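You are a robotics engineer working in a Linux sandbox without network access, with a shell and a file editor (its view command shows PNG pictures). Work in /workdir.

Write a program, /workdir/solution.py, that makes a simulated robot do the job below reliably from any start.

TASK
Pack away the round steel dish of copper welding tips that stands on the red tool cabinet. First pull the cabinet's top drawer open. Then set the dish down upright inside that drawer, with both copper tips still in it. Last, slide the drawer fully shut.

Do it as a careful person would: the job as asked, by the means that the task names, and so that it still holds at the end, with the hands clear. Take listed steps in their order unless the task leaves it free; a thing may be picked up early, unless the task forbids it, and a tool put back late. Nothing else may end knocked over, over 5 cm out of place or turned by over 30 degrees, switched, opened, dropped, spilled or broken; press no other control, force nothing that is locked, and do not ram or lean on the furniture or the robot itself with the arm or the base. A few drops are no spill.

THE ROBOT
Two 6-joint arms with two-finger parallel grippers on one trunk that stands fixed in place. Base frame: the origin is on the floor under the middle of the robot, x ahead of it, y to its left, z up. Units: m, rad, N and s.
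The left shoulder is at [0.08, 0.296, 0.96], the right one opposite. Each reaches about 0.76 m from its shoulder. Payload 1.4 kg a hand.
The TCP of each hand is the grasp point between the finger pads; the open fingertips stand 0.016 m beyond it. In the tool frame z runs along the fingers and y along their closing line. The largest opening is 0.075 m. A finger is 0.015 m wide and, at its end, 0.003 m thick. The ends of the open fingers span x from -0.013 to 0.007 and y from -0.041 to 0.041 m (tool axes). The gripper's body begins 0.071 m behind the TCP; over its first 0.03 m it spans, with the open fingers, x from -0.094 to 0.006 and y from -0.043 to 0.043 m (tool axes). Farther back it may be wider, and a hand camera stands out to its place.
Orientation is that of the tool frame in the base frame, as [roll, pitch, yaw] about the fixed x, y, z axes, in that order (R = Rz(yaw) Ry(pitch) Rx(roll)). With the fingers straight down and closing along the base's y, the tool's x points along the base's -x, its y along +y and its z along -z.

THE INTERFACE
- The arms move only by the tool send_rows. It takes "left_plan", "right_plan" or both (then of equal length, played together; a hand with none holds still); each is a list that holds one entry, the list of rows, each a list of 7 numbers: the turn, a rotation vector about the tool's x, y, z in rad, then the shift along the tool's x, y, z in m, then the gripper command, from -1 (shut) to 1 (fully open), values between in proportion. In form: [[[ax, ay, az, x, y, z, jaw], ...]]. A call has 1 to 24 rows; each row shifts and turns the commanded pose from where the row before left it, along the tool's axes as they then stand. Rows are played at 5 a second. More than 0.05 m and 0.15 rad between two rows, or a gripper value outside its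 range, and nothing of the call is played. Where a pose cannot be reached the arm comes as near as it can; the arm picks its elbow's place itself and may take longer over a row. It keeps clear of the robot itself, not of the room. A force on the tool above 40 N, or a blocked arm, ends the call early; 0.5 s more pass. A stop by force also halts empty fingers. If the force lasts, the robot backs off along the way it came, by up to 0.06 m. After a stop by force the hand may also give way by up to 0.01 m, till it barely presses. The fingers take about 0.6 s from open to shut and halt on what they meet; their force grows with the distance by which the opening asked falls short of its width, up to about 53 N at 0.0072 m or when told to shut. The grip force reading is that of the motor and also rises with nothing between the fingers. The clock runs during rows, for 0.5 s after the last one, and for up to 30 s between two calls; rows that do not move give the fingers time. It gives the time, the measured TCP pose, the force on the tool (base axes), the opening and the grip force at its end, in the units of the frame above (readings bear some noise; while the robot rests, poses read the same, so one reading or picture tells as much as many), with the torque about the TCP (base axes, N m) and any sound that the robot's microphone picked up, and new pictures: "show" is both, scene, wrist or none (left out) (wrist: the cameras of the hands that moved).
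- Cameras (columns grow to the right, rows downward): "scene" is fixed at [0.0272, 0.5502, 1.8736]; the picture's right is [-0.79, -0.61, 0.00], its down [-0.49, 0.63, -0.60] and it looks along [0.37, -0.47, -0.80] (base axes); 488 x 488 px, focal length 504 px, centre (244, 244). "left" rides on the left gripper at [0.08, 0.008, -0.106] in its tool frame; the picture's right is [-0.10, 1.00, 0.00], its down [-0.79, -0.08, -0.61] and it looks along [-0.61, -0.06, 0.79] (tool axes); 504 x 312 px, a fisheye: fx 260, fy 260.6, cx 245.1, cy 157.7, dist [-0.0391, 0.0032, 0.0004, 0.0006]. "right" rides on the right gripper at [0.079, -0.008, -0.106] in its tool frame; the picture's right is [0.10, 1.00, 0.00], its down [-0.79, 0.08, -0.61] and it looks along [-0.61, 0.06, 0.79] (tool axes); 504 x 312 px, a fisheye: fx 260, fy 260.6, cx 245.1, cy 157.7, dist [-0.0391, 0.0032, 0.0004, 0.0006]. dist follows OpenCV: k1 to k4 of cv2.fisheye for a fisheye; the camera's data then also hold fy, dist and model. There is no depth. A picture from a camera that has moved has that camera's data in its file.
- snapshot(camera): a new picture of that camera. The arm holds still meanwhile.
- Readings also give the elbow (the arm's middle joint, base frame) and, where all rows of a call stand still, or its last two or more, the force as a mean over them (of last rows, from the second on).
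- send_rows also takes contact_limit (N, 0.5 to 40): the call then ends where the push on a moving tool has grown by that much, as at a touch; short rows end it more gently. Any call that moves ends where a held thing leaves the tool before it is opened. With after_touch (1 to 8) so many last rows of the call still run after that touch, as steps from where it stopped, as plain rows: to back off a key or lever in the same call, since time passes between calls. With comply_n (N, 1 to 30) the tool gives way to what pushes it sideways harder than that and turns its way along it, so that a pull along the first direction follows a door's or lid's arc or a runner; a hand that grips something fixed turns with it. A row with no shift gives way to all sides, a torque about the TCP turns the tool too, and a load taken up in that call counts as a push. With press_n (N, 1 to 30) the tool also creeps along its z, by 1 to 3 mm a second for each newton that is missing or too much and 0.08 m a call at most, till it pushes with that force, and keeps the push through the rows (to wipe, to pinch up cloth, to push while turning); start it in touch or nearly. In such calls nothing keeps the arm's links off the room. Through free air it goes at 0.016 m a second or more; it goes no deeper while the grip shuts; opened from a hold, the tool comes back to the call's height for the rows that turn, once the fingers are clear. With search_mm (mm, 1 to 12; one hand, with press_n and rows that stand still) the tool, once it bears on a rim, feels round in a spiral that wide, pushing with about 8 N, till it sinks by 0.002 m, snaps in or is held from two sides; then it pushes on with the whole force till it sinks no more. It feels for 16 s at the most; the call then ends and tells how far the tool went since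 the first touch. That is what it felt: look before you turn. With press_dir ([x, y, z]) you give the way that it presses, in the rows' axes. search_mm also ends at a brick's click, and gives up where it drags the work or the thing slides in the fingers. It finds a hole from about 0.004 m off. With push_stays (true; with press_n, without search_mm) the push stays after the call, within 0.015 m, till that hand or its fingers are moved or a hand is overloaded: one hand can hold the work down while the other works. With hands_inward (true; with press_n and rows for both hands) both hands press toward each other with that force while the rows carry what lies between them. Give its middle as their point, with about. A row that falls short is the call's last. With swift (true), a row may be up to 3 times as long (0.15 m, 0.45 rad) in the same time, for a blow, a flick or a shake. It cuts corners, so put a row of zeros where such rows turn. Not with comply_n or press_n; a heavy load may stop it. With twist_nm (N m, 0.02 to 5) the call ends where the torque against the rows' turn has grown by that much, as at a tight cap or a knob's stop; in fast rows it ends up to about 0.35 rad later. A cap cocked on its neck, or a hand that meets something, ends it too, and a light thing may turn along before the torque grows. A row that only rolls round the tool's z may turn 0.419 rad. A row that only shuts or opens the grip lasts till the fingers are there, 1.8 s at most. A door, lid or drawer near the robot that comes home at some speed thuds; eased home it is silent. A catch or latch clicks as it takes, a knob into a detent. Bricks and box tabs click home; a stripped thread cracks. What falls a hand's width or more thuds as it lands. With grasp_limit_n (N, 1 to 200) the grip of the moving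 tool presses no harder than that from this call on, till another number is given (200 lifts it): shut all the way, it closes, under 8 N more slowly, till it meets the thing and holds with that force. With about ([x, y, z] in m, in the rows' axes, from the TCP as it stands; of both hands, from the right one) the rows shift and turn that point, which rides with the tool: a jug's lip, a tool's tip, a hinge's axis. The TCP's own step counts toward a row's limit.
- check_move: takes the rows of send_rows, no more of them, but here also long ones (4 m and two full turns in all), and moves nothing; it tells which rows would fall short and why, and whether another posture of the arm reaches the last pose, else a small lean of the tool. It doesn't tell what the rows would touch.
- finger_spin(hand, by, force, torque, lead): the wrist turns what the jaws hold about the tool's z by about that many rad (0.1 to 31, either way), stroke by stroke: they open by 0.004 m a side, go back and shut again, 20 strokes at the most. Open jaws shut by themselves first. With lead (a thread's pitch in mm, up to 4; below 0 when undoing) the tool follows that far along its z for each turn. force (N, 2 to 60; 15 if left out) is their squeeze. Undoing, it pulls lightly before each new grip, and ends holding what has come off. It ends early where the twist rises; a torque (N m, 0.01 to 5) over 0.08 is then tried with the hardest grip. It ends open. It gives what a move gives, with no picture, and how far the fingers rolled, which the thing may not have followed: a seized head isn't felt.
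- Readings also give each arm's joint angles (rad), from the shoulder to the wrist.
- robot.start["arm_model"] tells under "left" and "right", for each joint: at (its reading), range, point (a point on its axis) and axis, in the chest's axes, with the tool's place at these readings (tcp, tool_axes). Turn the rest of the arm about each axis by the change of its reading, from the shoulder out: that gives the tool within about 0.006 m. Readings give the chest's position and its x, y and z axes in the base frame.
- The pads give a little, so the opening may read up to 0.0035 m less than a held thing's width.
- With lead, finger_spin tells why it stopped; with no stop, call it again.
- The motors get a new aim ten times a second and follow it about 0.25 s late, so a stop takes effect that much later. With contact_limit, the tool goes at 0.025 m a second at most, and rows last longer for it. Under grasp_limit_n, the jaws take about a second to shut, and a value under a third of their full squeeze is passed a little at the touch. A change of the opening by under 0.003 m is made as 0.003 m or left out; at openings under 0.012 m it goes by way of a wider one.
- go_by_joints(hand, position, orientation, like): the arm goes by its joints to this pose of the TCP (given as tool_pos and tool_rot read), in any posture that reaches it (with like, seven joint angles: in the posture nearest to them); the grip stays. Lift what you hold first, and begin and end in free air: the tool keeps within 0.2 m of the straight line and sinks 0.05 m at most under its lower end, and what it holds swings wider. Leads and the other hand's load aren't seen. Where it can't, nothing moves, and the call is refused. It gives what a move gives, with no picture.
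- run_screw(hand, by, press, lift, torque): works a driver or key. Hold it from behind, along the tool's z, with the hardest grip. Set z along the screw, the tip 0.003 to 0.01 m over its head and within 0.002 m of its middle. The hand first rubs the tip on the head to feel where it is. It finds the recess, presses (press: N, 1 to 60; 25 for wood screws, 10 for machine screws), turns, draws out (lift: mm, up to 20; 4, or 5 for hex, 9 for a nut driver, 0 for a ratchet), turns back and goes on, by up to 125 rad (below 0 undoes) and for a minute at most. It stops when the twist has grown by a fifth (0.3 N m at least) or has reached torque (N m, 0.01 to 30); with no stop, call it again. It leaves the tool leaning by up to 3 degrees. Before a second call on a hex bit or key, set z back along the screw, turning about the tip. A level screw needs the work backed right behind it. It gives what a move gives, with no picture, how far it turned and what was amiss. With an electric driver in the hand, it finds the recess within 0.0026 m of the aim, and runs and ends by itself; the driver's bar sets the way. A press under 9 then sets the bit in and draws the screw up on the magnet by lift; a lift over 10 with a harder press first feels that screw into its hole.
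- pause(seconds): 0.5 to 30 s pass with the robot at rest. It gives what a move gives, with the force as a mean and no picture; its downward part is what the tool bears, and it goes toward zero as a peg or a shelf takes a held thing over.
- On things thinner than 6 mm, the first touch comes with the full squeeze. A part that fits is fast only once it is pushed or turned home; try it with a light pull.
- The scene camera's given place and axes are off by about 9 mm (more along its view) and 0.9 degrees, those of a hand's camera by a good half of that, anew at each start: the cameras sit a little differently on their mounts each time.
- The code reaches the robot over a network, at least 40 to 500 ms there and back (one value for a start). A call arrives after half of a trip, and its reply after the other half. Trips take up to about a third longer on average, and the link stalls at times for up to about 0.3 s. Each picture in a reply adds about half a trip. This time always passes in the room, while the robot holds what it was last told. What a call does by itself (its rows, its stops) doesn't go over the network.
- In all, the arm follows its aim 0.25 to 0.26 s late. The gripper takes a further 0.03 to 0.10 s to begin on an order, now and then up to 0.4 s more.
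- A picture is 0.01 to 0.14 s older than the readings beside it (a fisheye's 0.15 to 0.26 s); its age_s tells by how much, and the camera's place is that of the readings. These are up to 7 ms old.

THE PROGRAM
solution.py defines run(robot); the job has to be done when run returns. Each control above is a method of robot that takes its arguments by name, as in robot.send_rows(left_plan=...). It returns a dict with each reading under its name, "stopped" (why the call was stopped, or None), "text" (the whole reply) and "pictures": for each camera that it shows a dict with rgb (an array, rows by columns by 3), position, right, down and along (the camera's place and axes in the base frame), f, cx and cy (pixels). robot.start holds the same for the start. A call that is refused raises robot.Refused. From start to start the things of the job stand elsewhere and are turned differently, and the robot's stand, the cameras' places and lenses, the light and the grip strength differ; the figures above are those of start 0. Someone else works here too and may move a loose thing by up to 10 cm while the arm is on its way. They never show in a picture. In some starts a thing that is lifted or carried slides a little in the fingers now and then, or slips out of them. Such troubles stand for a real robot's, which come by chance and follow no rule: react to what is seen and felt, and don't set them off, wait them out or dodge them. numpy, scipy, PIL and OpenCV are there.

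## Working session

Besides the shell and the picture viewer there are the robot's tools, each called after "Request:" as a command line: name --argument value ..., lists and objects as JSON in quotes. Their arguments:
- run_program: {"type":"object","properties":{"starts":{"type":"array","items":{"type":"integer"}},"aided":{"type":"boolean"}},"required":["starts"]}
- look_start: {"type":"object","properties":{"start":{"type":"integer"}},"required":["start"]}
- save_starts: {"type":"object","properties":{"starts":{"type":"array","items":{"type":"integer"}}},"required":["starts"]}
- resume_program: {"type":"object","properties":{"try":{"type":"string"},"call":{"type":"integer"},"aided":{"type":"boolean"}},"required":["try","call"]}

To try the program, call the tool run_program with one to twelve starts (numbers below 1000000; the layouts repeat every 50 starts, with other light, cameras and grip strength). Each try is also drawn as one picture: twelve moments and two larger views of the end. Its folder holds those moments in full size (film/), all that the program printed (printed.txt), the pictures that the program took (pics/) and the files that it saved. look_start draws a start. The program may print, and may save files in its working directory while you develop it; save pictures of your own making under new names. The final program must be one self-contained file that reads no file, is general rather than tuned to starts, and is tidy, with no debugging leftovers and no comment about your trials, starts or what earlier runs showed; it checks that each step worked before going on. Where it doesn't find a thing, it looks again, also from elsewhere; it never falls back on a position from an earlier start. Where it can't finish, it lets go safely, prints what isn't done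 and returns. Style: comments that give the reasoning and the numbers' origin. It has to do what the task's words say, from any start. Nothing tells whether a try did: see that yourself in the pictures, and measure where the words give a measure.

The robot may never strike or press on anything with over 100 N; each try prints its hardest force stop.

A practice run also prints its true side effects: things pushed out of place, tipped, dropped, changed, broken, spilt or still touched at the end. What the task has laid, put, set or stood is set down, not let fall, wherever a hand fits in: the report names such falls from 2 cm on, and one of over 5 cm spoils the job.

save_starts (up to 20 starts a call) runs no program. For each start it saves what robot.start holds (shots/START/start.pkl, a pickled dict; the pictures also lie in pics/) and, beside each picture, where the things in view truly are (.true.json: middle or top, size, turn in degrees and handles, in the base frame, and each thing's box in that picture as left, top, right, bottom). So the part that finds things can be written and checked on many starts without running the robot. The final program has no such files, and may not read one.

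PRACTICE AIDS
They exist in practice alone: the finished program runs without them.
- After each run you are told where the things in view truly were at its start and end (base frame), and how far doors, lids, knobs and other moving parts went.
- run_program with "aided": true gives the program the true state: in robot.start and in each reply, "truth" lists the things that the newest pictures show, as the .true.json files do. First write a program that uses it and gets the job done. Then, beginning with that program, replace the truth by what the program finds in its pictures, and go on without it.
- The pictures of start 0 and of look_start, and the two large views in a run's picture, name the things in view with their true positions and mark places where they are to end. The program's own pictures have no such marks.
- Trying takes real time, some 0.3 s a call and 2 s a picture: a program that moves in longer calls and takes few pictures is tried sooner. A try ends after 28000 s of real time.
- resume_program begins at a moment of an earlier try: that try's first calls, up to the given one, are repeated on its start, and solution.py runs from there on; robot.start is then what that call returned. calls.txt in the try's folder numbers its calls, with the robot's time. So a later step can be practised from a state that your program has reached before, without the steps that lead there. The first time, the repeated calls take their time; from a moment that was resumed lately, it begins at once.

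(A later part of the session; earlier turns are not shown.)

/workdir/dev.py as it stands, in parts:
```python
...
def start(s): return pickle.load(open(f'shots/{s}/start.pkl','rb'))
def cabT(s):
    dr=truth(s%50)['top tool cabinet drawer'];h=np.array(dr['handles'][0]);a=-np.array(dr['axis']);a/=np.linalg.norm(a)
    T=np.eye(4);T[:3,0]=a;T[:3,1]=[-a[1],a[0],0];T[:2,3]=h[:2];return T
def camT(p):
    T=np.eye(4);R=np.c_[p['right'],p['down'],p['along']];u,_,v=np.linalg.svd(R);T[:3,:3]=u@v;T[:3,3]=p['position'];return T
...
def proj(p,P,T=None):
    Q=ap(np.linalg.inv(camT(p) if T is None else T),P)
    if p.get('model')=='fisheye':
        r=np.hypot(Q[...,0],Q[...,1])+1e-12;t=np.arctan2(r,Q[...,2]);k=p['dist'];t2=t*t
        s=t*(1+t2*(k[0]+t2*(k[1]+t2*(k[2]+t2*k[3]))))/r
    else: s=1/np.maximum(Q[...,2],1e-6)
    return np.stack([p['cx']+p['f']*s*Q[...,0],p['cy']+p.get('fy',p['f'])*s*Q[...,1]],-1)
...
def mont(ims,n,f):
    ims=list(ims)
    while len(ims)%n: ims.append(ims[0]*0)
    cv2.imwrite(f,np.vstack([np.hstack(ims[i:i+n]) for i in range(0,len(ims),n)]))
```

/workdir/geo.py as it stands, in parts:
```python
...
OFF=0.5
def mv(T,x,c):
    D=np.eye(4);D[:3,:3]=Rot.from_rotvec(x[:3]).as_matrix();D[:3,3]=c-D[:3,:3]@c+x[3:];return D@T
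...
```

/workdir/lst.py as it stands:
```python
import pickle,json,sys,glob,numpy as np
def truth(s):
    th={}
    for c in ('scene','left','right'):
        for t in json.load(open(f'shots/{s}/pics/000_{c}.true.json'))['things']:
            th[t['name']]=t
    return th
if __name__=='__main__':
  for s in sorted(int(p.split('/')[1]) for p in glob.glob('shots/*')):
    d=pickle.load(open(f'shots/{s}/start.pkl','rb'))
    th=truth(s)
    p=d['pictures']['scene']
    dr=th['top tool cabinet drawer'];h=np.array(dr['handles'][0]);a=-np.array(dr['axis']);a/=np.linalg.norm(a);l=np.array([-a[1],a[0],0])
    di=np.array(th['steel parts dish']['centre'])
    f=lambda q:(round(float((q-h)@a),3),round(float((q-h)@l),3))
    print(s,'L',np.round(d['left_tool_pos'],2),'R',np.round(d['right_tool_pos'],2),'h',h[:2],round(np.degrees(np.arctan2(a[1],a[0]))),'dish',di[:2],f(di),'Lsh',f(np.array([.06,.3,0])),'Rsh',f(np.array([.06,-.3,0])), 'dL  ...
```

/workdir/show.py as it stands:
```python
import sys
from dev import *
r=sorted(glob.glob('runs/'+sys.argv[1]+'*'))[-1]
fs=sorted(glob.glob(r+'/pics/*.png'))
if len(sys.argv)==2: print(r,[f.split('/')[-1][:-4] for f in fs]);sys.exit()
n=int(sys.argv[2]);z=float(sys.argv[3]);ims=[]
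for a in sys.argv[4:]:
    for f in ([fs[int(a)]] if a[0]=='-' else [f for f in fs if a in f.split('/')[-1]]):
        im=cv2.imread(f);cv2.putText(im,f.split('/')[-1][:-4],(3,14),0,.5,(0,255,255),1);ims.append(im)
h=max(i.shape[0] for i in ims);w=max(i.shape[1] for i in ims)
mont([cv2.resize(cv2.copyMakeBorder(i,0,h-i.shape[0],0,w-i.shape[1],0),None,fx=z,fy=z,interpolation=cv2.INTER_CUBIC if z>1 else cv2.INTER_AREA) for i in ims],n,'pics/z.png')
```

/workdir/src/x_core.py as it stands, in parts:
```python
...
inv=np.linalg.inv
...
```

Request:
run_program --starts '[39]' --aided true

```text
start 39: the program ran to its end; ended at 30 s after 22 calls; force stops 0; side effects: none; picture: runs/007_start39/film.png
truly, at the start (base frame, m): top tool cabinet drawer middle [0.33, 0.671, 0.872], slid to 0.0 (shut 0.0, open 0.375); steel parts dish middle [0.38, 0.69, 0.981], turned 0.0 degrees; second tool cabinet drawer middle [0.33, 0.671, 0.779], slid to 0.0 (shut 0.0, open 0.375); new contact tip middle [0.4, 0.69, 0.977], turned 0.0 degrees; new contact tip middle [0.36, 0.69, 0.977], turned 0.0 degrees; third tool cabinet drawer middle [0.33, 0.671, 0.685], slid to 0.0 (shut 0.0, open 0.375)
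truly, at the end (base frame, m): top tool cabinet drawer middle [0.33, 0.562, 0.872], slid to 0.1095 (shut 0.0, open 0.375); steel parts dish middle [0.38, 0.69, 0.981], turned 0.0 degrees; new contact tip middle [0.4, 0.69, 0.977], turned 0.0 degrees; vice jaw middle [0.92, 0.291, 0.912], slid to 0.0 (shut 0.0, open 0.096); new contact tip middle [0.36, 0.69, 0.977], turned 0.0 degrees; second tool cabinet drawer middle [0.33, 0.671, 0.779], slid to 0.0 (shut 0.0, open 0.375); third tool cabinet drawer middle [0.33, 0.671, 0.685], slid to 0.0 (shut 0.0, open 0.375); vice handle middle [0.92, 0.117, 0.928], turned to 0.0 degrees (shut 0.0, open 8640.0)
truly, parts that move: top tool cabinet drawer slides from 0 (shut) to 375 (open) mm: 0 at the start, 0 to 110 on the way, 109.5 at the end; second tool cabinet drawer slides from 0 (shut) to 375 (open) mm: 0 at the start, 0 to 0 on the way, 0 at the end; third tool cabinet drawer slides from 0 (shut) to 375 (open) mm: 0 at the start, 0 to 0 on the way, 0 at the end; vice jaw slides from 0 (shut) to 96 (open) mm: 0 at the start, 0 to 0 on the way, 0 at the end; fourth tool cabinet drawer slides from 0 (shut) to 375 (open) mm: 0 at the start, 0 to 0 on the way, 0 at the end; vice handle turns from 0 (shut) to 8640 (open) degrees: 0 at the start, 0 to 0 on the way, 0 at the end
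 left t 1.6 pos [0.396 0.221 0.986] err mm [-1.2  2.8  0.6] rot [-0.1 -0.2 -0.2] F [-9.3  3.6 -3.4] M [-0.03, -0.03, -0.06] w 0.075 0.0 None {}
 left t 6.3 pos [0.572 0.426 0.946] err mm [ 2.4 -1.6  5.6] rot [-0.1 -0.9 -0.5] F [-0.9  0.2  3.7] M [-0.06, 0.05, -0.08] w 0.075 0.0 None {}
 left t 7.7 pos [0.571 0.457 0.925] err mm [ 0.7 -1.2  4.7] rot [-0.  -0.5  0.2] F [-0.5 -0.7  2.1] M [-0.03, 0.07, 0.07] w 0.075 0.1 None {}
 left t 10.9 pos [0.568 0.516 0.925] err mm [-1.6 -1.5  5.4] rot [ 0.  -0.7  0.2] F [-3.6 -1.9  2.8] M [0.02, -0.01, 0.05] w 0.075 0.0 None {}
 left t 12.2 pos [0.569 0.516 0.916] err mm [-1.  -1.5 -3.6] rot [-0.8 -1.1 -0.1] F [-3.1 -1.3 -0.4] M [0.34, -0.39, -0.29] w 0.024 55.3 None {}
 left t 14.6 pos [0.57  0.51  0.917] err mm [-0.2 22.  -3.1] rot [-0.9 -1.4 -0.3] F [4.8 9.  0.8] M [0.27, -0.35, -0.24] w 0.024 54.8 None {}
0.0017
 left t 16.7 pos [0.569 0.469 0.916] err mm [-0.7 11.4 -3.5] rot [-0.9 -1.7  0.1] F [ 5.1  4.2 -0.7] M [0.04, -0.25, 0.05] w 0.0238 55.1 None {}
0.0433
 left t 19.1 pos [0.569 0.438 0.916] err mm [-1.  10.1 -4.2] rot [-1.  -1.8 -0.1] F [1.6 4.5 0.1] M [-0.02, -0.34, 0.1] w 0.0238 54.6 None {}
0.0745
 left t 21.3 pos [0.569 0.407 0.916] err mm [-1.3  9.5 -4.4] rot [-1.1 -1.7 -0.6] F [-4.1  4.9  0.5] M [0.07, -0.4, -0.08] w 0.0238 55.5 None {}
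0.1054
 left t 23.5 pos [0.569 0.4   0.916] err mm [-1.3 32.4 -4.4] rot [-1.  -1.7  0.7] F [ 2.  13.8 -0.3] M [0.09, -0.29, -0.04] w 0.0238 54.9 None {}
0.11
 left t 25.7 pos [0.569 0.397 0.916] err mm [-1.2 59.2 -4.4] rot [-1.  -2.   3.2] F [ 4.6 21.1  0.4] M [0.32, -0.45, 0.05] w 0.0238 54.7 None {}
0.11
 left t 27.9 pos [0.569 0.393 0.915] err mm [-1.2 85.3 -4.9] rot [-1.1 -2.2  5.8] F [ 4.2 30.2  0. ] M [0.11, -0.46, 0.05] w 0.0238 54.8 None {}
0.1095
 left t 29.9 pos [0.57  0.394 0.914] err mm [-0.4 85.6 -5.9] rot [-1.1 -2.1  5.6] F [-1.9  0.3  0.7] M [0.0, -0.03, -0.04] w 0.0746 0.1 None {}
```

```bash
cd /workdir; cat runs/007*/printed.txt | cut -c1-240; python3 show.py 007 3 1 left -1
```

```text
 left t 1.6 pos [0.396 0.221 0.986] err mm [-1.2  2.8  0.6] rot [-0.1 -0.2 -0.2] F [-9.3  3.6 -3.4] M [-0.03, -0.03, -0.06] w 0.075 0.0 None {}
 left t 6.3 pos [0.572 0.426 0.946] err mm [ 2.4 -1.6  5.6] rot [-0.1 -0.9 -0.5] F [-0.9  0.2  3.7] M [-0.06, 0.05, -0.08] w 0.075 0.0 None {}
 left t 7.7 pos [0.571 0.457 0.925] err mm [ 0.7 -1.2  4.7] rot [-0.  -0.5  0.2] F [-0.5 -0.7  2.1] M [-0.03, 0.07, 0.07] w 0.075 0.1 None {}
 left t 10.9 pos [0.568 0.516 0.925] err mm [-1.6 -1.5  5.4] rot [ 0.  -0.7  0.2] F [-3.6 -1.9  2.8] M [0.02, -0.01, 0.05] w 0.075 0.0 None {}
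 left t 12.2 pos [0.569 0.516 0.916] err mm [-1.  -1.5 -3.6] rot [-0.8 -1.1 -0.1] F [-3.1 -1.3 -0.4] M [0.34, -0.39, -0.29] w 0.024 55.3 None {}
 left t 14.6 pos [0.57  0.51  0.917] err mm [-0.2 22.  -3.1] rot [-0.9 -1.4 -0.3] F [4.8 9.  0.8] M [0.27, -0.35, -0.24] w 0.024 54.8 None {}
0.0017
 left t 16.7 pos [0.569 0.469 0.916] err mm [-0.7 11.4 -3.5] rot [-0.9 -1.7  0.1] F [ 5.1  4.2 -0.7] M [0.04, -0.25, 0.05] w 0.0238 55.1 None {}
0.0433
 left t 19.1 pos [0.569 0.438 0.916] err mm [-1.  10.1 -4.2] rot [-1.  -1.8 -0.1] F [1.6 4.5 0.1] M [-0.02, -0.34, 0.1] w 0.0238 54.6 None {}
0.0745
 left t 21.3 pos [0.569 0.407 0.916] err mm [-1.3  9.5 -4.4] rot [-1.1 -1.7 -0.6] F [-4.1  4.9  0.5] M [0.07, -0.4, -0.08] w 0.0238 55.5 None {}
0.1054
 left t 23.5 pos [0.569 0.4   0.916] err mm [-1.3 32.4 -4.4] rot [-1.  -1.7  0.7] F [ 2.  13.8 -0.3] M [0.09, -0.29, -0.04] w 0.0238 54.9 None {}
0.11
 left t 25.7 pos [0.569 0.397 0.916] err mm [-1.2 59.2 -4.4] rot [-1.  -2.   3.2] F [ 4.6 21.1  0.4] M [0.32, -0.45, 0.05] w 0.0238 54.7 None {}
0.11
 left t 27.9 pos [0.569 0.393 0.915] err mm [-1.2 85.3 -4.9] rot [-1.1 -2.2  5.8] F [ 4.2 30.2  0. ] M [0.11, -0.46, 0.05] w 0.0238 54.8 None {}
0.1095
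 left t 29.9 pos [0.57  0.394 0.914] err mm [-0.4 85.6 -5.9] rot [-1.1 -2.1  5.6] F [-1.9  0.3  0.7] M [0.0, -0.03, -0.04] w 0.0746 0.1 None {}
```

View /workdir/pics/z.png

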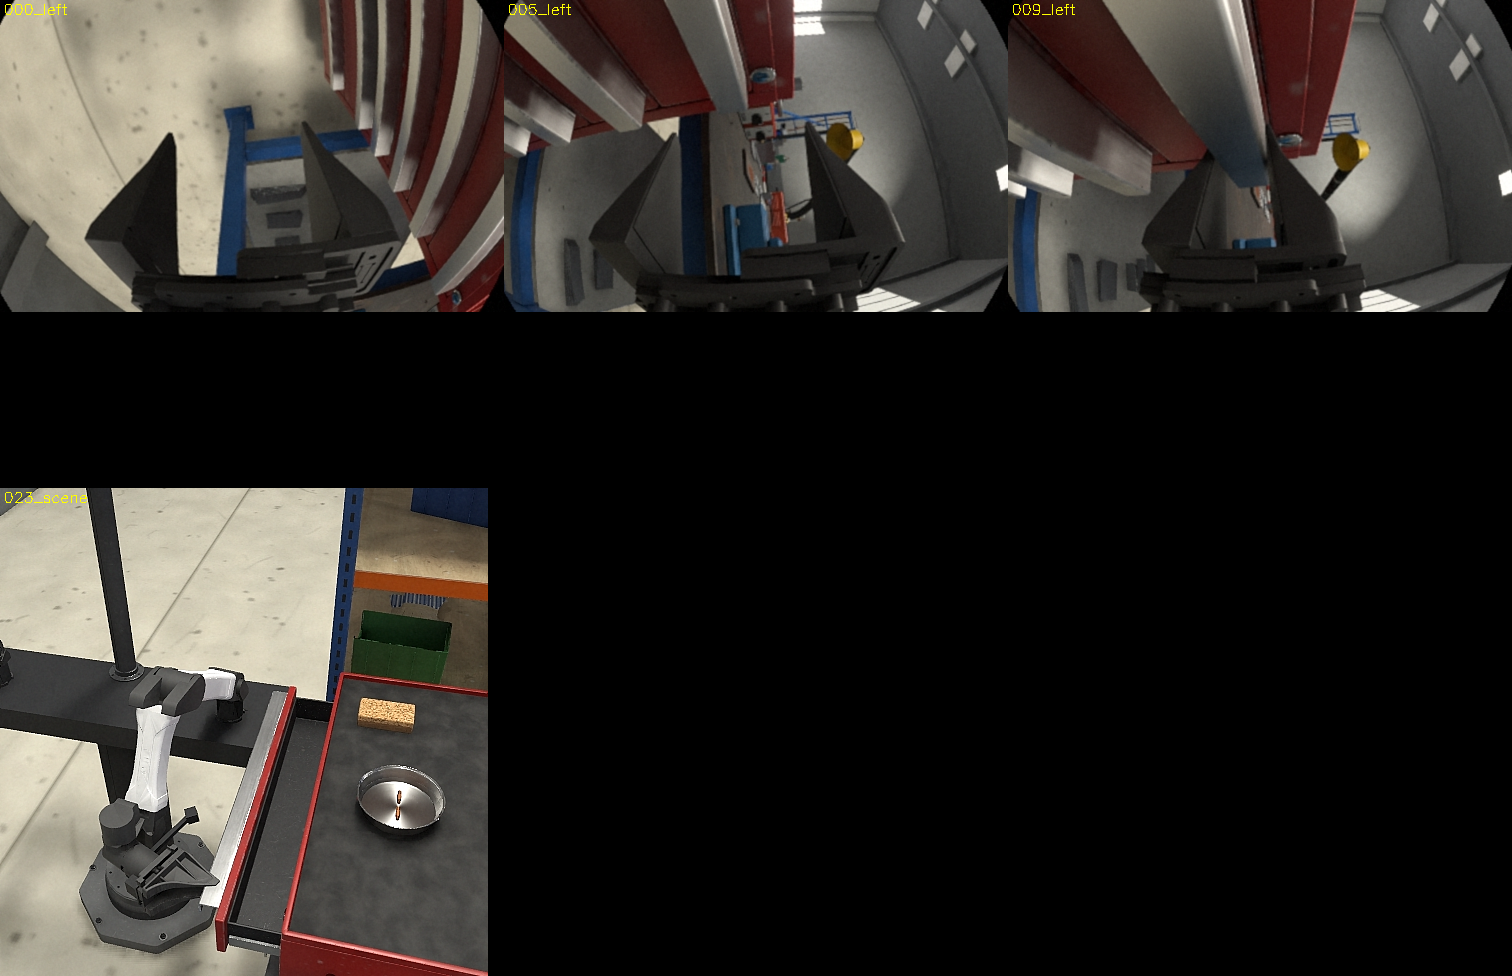

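```bash
cd /workdir; cat > t2.py <<'E'
from dev import *
F=pickle.load(open('scenefit.pkl','rb'))
def ray(p,q,T):
    d=np.array([(q[0]-p['cx'])/p['f'],(q[1]-p['cy'])/p['f'],1]);return T[:3,3],T[:3,:3]@d
for nm,obs in (('ft',{7:(352,210),4:(274,112),18:(355,177),14:(222,152),3:(289,218),15:(241,212),39:(279,264),34:(283,296)}),('fb',{7:(351,232),4:(272,128),18:(353,196),3:(287,237),15:(241,233)}),('bt',{7:(331,164),18:(325,134),39:(296,199)})):
    X=[]
    for s,q in obs.items():
        o,d=ray(start(s)['pictures']['scene'],q,cabT(s)@F[s]);X.append(o+d*(.43-o[1])/d[1])
    print(nm,np.median(X,0).round(3),np.std(X,0).round(3))
ims=[]
for c,s in (('left',39),('right',4)):
    im=start(s)['pictures'][c]['rgb'][100:290,70:420,::-1]
    im=cv2.resize((255*(im/255.)**.6).astype(np.uint8),None,fx=3,fy=3,interpolation=cv2.INTER_CUBIC);ims.append(im)
mont(ims,1,'pics/z.png')
from scipy.spatial.transform import Rotation as Rot
for s in (0,1,2):
  for c in ('left','right'):
    d=start(s);T=np.eye(4);T[:3,:3]=Rot.from_euler('xyz',d[c+'_tool_rot']).as_matrix();T[:3,3]=d[c+'_tool_pos']
    M=np.linalg.inv(T)@camT(d['pictures'][c]);print(c,M[:3,3].round(4),M[:3,2].round(3),proj(d['pictures'][c],[[0,-.0375,.016],[0,.0375,.016]],M).round(1).ravel())
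E
python3 t2.py
```

```text
ft [0.16 0.43 0.85] [0.016 0.    0.015]
fb [0.161 0.43  0.789] [0.005 0.    0.01 ]
bt [0.008 0.43  0.878] [0.06  0.    0.027]
left [ 0.0793  0.0087 -0.1059] [-0.61 -0.06  0.79] [179.4 142.6 309.5 131.8]
right [ 0.0797 -0.0082 -0.1062] [-0.61   0.058  0.791] [180.5 132.3 310.3 143. ]
left [ 0.0793  0.0088 -0.1059] [-0.609 -0.059  0.791] [179.  143.  309.1 132.1]
right [ 0.0795 -0.0087 -0.1061] [-0.609  0.061  0.791] [180.5 132.2 310.4 142.9]
left [ 0.0791  0.0072 -0.1061] [-0.608 -0.06   0.792] [181.7 142.4 312.  131.7]
right [ 0.0801 -0.0073 -0.1061] [-0.609  0.06   0.791] [178.4 132.9 308.1 143.7]
```

View /workdir/pics/z.png

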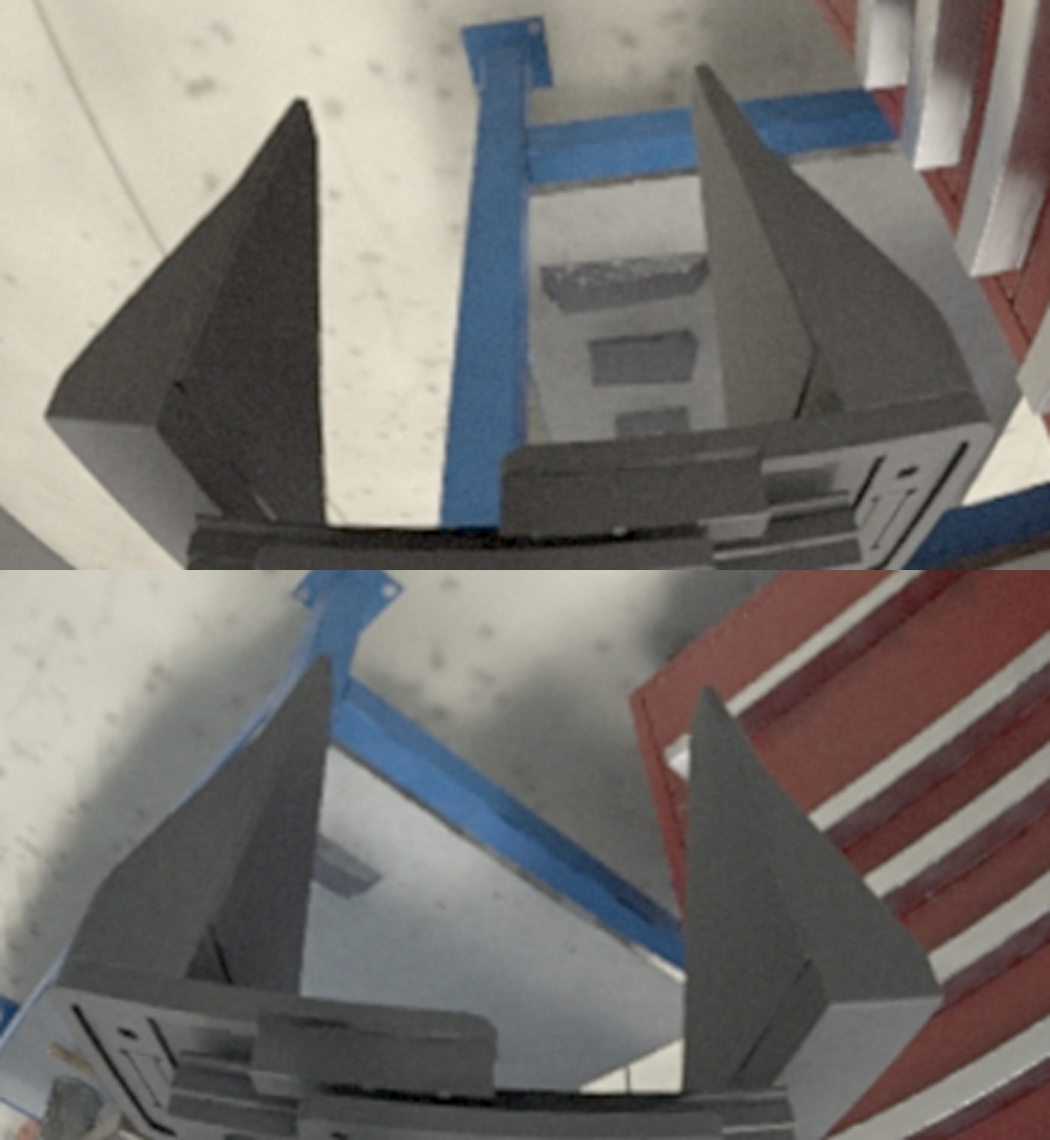

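```bash
cd /workdir; cat > t3.py <<'E'
from geo import *
np.set_printoptions(precision=4,suppress=True,linewidth=200)
def outline(g):
    segs=[([g[0],0,.006],[g[1],0,-.03],8),([.006,g[2],.012],[.006,g[3],-.008],5),([.006,g[4],-.014],[.006,g[5],-.04],8)]
    P=[];A=[]
    for s in (-1,1):
        for a,b,n in segs:
            a,b=[(np.array(x)+[0,.0375,0])*[1,s,1] for x in (a,b)];P.append(np.linspace(a,b,n));A.append(np.tile((b-a)/np.linalg.norm(b-a),(n,1)))
    return np.vstack(P),np.vstack(A)
def mt(p,T,g,K):
    P,A=outline(g);px=proj(p,P,T);tg=proj(p,P+A*.001,T)-px;N=np.c_[-tg[:,1],tg[:,0]];N/=np.linalg.norm(N,axis=1)[:,None]
    s=np.arange(-K-1,K+1.01,.25);q=(px[:,None]+s[None,:,None]*N[:,None]-OFF).astype(np.float32)
    c=cv2.remap(p['f32'],q[...,0],q[...,1],cv2.INTER_CUBIC);gr=np.linalg.norm(c[:,8:]-c[:,:-8],axis=2);j=gr.argmax(1)
    return N,px+N*s[4:-4][j][:,None],gr
V=[]
for s in range(50):
  for c in ('left','right'):
    d=start(s);T=np.eye(4);T[:3,:3]=Rot.from_euler('xyz',d[c+'_tool_rot']).as_matrix();T[:3,3]=d[c+'_tool_pos'];p=d['pictures'][c]
    p['f32']=cv2.GaussianBlur(np.sqrt(p['rgb'].astype(np.float32)),(0,0),.8)
    V.append(dict(p=p,T=inv(T)@camT(p),n=(s,c),x=np.zeros(6)))
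v=V[78];T=v['T'];sig=np.r_[[.005]*3,[.003]*3]
obs=[(175.5,150),(178,250),(165,139),(153,155),(140,170),(100,216),(302,138),(310,230),(309,127),(326,147),(340,161),(375,194)]
def f(y):
    P,A=outline(y[6:]);px=proj(v['p'],P,mv(T,y[:6],T[:3,3]));r=[]
    for k,(i,j) in enumerate(((0,7),(8,12),(13,20),(21,28),(29,33),(34,41))):
        t=px[j]-px[i];n=np.array([-t[1],t[0]])/np.linalg.norm(t);r+=[(obs[2*k]-px[i])@n,(obs[2*k+1]-px[i])@n]
    return np.r_[r,y[:6]/sig]
y=least_squares(f,np.r_[np.zeros(6),-.01,-.05,.002,.007,.01,.025]).x;g=y[6:];print(y)
rng=np.random.default_rng(0)
for it in range(6):
    for v in V:
        T=v['T']
        if it in (0,3):
            X=rng.normal(size=(300,6))*sig;v['x']=X[np.argmax([np.minimum(mt(v['p'],mv(T,x,T[:3,3]),g,1.5)[2].max(1),1.5).sum() for x in X])]
        for K in (4,2):
            N,e,_=v['M']=mt(v['p'],mv(T,v['x'],T[:3,3]),g,K)
            r=least_squares(lambda x:np.r_[((proj(v['p'],outline(g)[0],mv(T,x,T[:3,3]))-e)*N).sum(1),x/sig*.3],v['x'],loss='cauchy',f_scale=.7,x_scale=sig);v['x']=r.x;v['r']=np.median(abs(r.fun[:-6]))
    H=np.zeros((6,6));b=np.zeros(6)
    for v in V:
        if v['r']>.4: continue
        N,e,_=v['M'];T=v['T']
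        f=lambda y:((proj(v['p'],outline(g+y[6:])[0],mv(T,v['x']+y[:6],T[:3,3]))-e)*N).sum(1)
        r=f(np.zeros(12));J=np.array([(f(np.eye(12)[i]*1e-5)-r)/1e-5 for i in range(12)]).T
        w=4/(1+(r/.7)**2);A=J.T@(J*w[:,None]);c=J.T@(r*w);A[:6,:6]+=np.diag(1/sig**2);c[:6]+=v['x']/sig**2
        S=A[6:,:6]@inv(A[:6,:6]);H+=A[6:,6:]-S@A[:6,6:];b+=c[6:]-S@c[:6]
    g=g-np.linalg.solve(H,b);X=np.array([v['x'] for v in V if v['r']<.4]);print(g,len(X),np.median([v['r'] for v in V]),X.mean(0),X.std(0))
print([(v['n'],round(v['r'],2)) for v in V if v['r']>.3]);print(abs(X).max(0))
E
time python3 t3.py; python3 -c "
from dev import *
S=pickle.load(open('runs/005_start5/shots.pkl','rb'))
g=lambda im:cv2.resize((255*(im[::-1,::-1,::-1]/255.)**.5).astype(np.uint8),None,fx=5,fy=5,interpolation=cv2.INTER_CUBIC)
a=np.rot90(S[2]['rgb'][:80,305:375],-1);a=np.hstack([a,np.zeros((70,120,3),np.uint8)])
mont([g(S[6]['rgb'][:70,140:340]),g(a)],1,'pics/z.png')"
```

```text
[-0.0015  0.0001 -0.0015  0.0006  0.0047  0.0001 -0.0151 -0.0414  0.0039  0.0086  0.0111  0.0212]
[-0.0156 -0.0395  0.0014  0.0056  0.0073  0.0181] 71 0.35302506357142316 [-0.0023  0.0108  0.0004  0.0001 -0.0005  0.0026] [0.007  0.0066 0.0032 0.0037 0.0028 0.005 ]
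[-0.0158 -0.0395  0.0014  0.0051  0.0064  0.0172] 95 0.257658380699918 [-0.0023 -0.0084 -0.0008 -0.0008 -0.0005  0.0014] [0.0053 0.0057 0.0048 0.0039 0.0028 0.0052]
[-0.016  -0.0395  0.0013  0.005   0.0061  0.017 ] 97 0.22115333231266288 [-0.0026 -0.0008 -0.001  -0.0019 -0.0005  0.0001] [0.0051 0.0049 0.0044 0.004  0.0028 0.0052]
[-0.0169 -0.0403  0.0012  0.005   0.0061  0.0169] 96 0.22287672293491823 [-0.0029 -0.0012 -0.0028 -0.0016 -0.0009 -0.0004] [0.0114 0.0087 0.0168 0.0036 0.0033 0.0051]
[-0.0167 -0.04    0.0011  0.0049  0.006   0.0169] 94 0.21956154086696444 [-0.0027  0.0006 -0.0008 -0.0019 -0.0008  0.0002] [0.0054 0.006  0.005  0.0036 0.0027 0.0051]
[-0.017  -0.0403  0.0009  0.0047  0.0057  0.0165] 96 0.2322025210247844 [-0.0036 -0.0005 -0.0029 -0.002  -0.001   0.0003] [0.0103 0.0061 0.016  0.0037 0.0032 0.0051]
[((1, 'left'), np.float64(0.35)), ((1, 'right'), np.float64(0.51)), ((6, 'left'), np.float64(0.32)), ((12, 'left'), np.float64(0.48)), ((16, 'left'), np.float64(0.31)), ((25, 'right'), np.float64(0.33)), ((31, 'right'), np.float64(0.31)), ((43, 'right'), np.float64(0.59)), ((48, 'right'), np.float64(0.58))]
[0.0823 0.0252 0.138  0.01   0.0148 0.011 ]
real	0m25.766s
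user	0m25.686s
sys	0m0.228s
```

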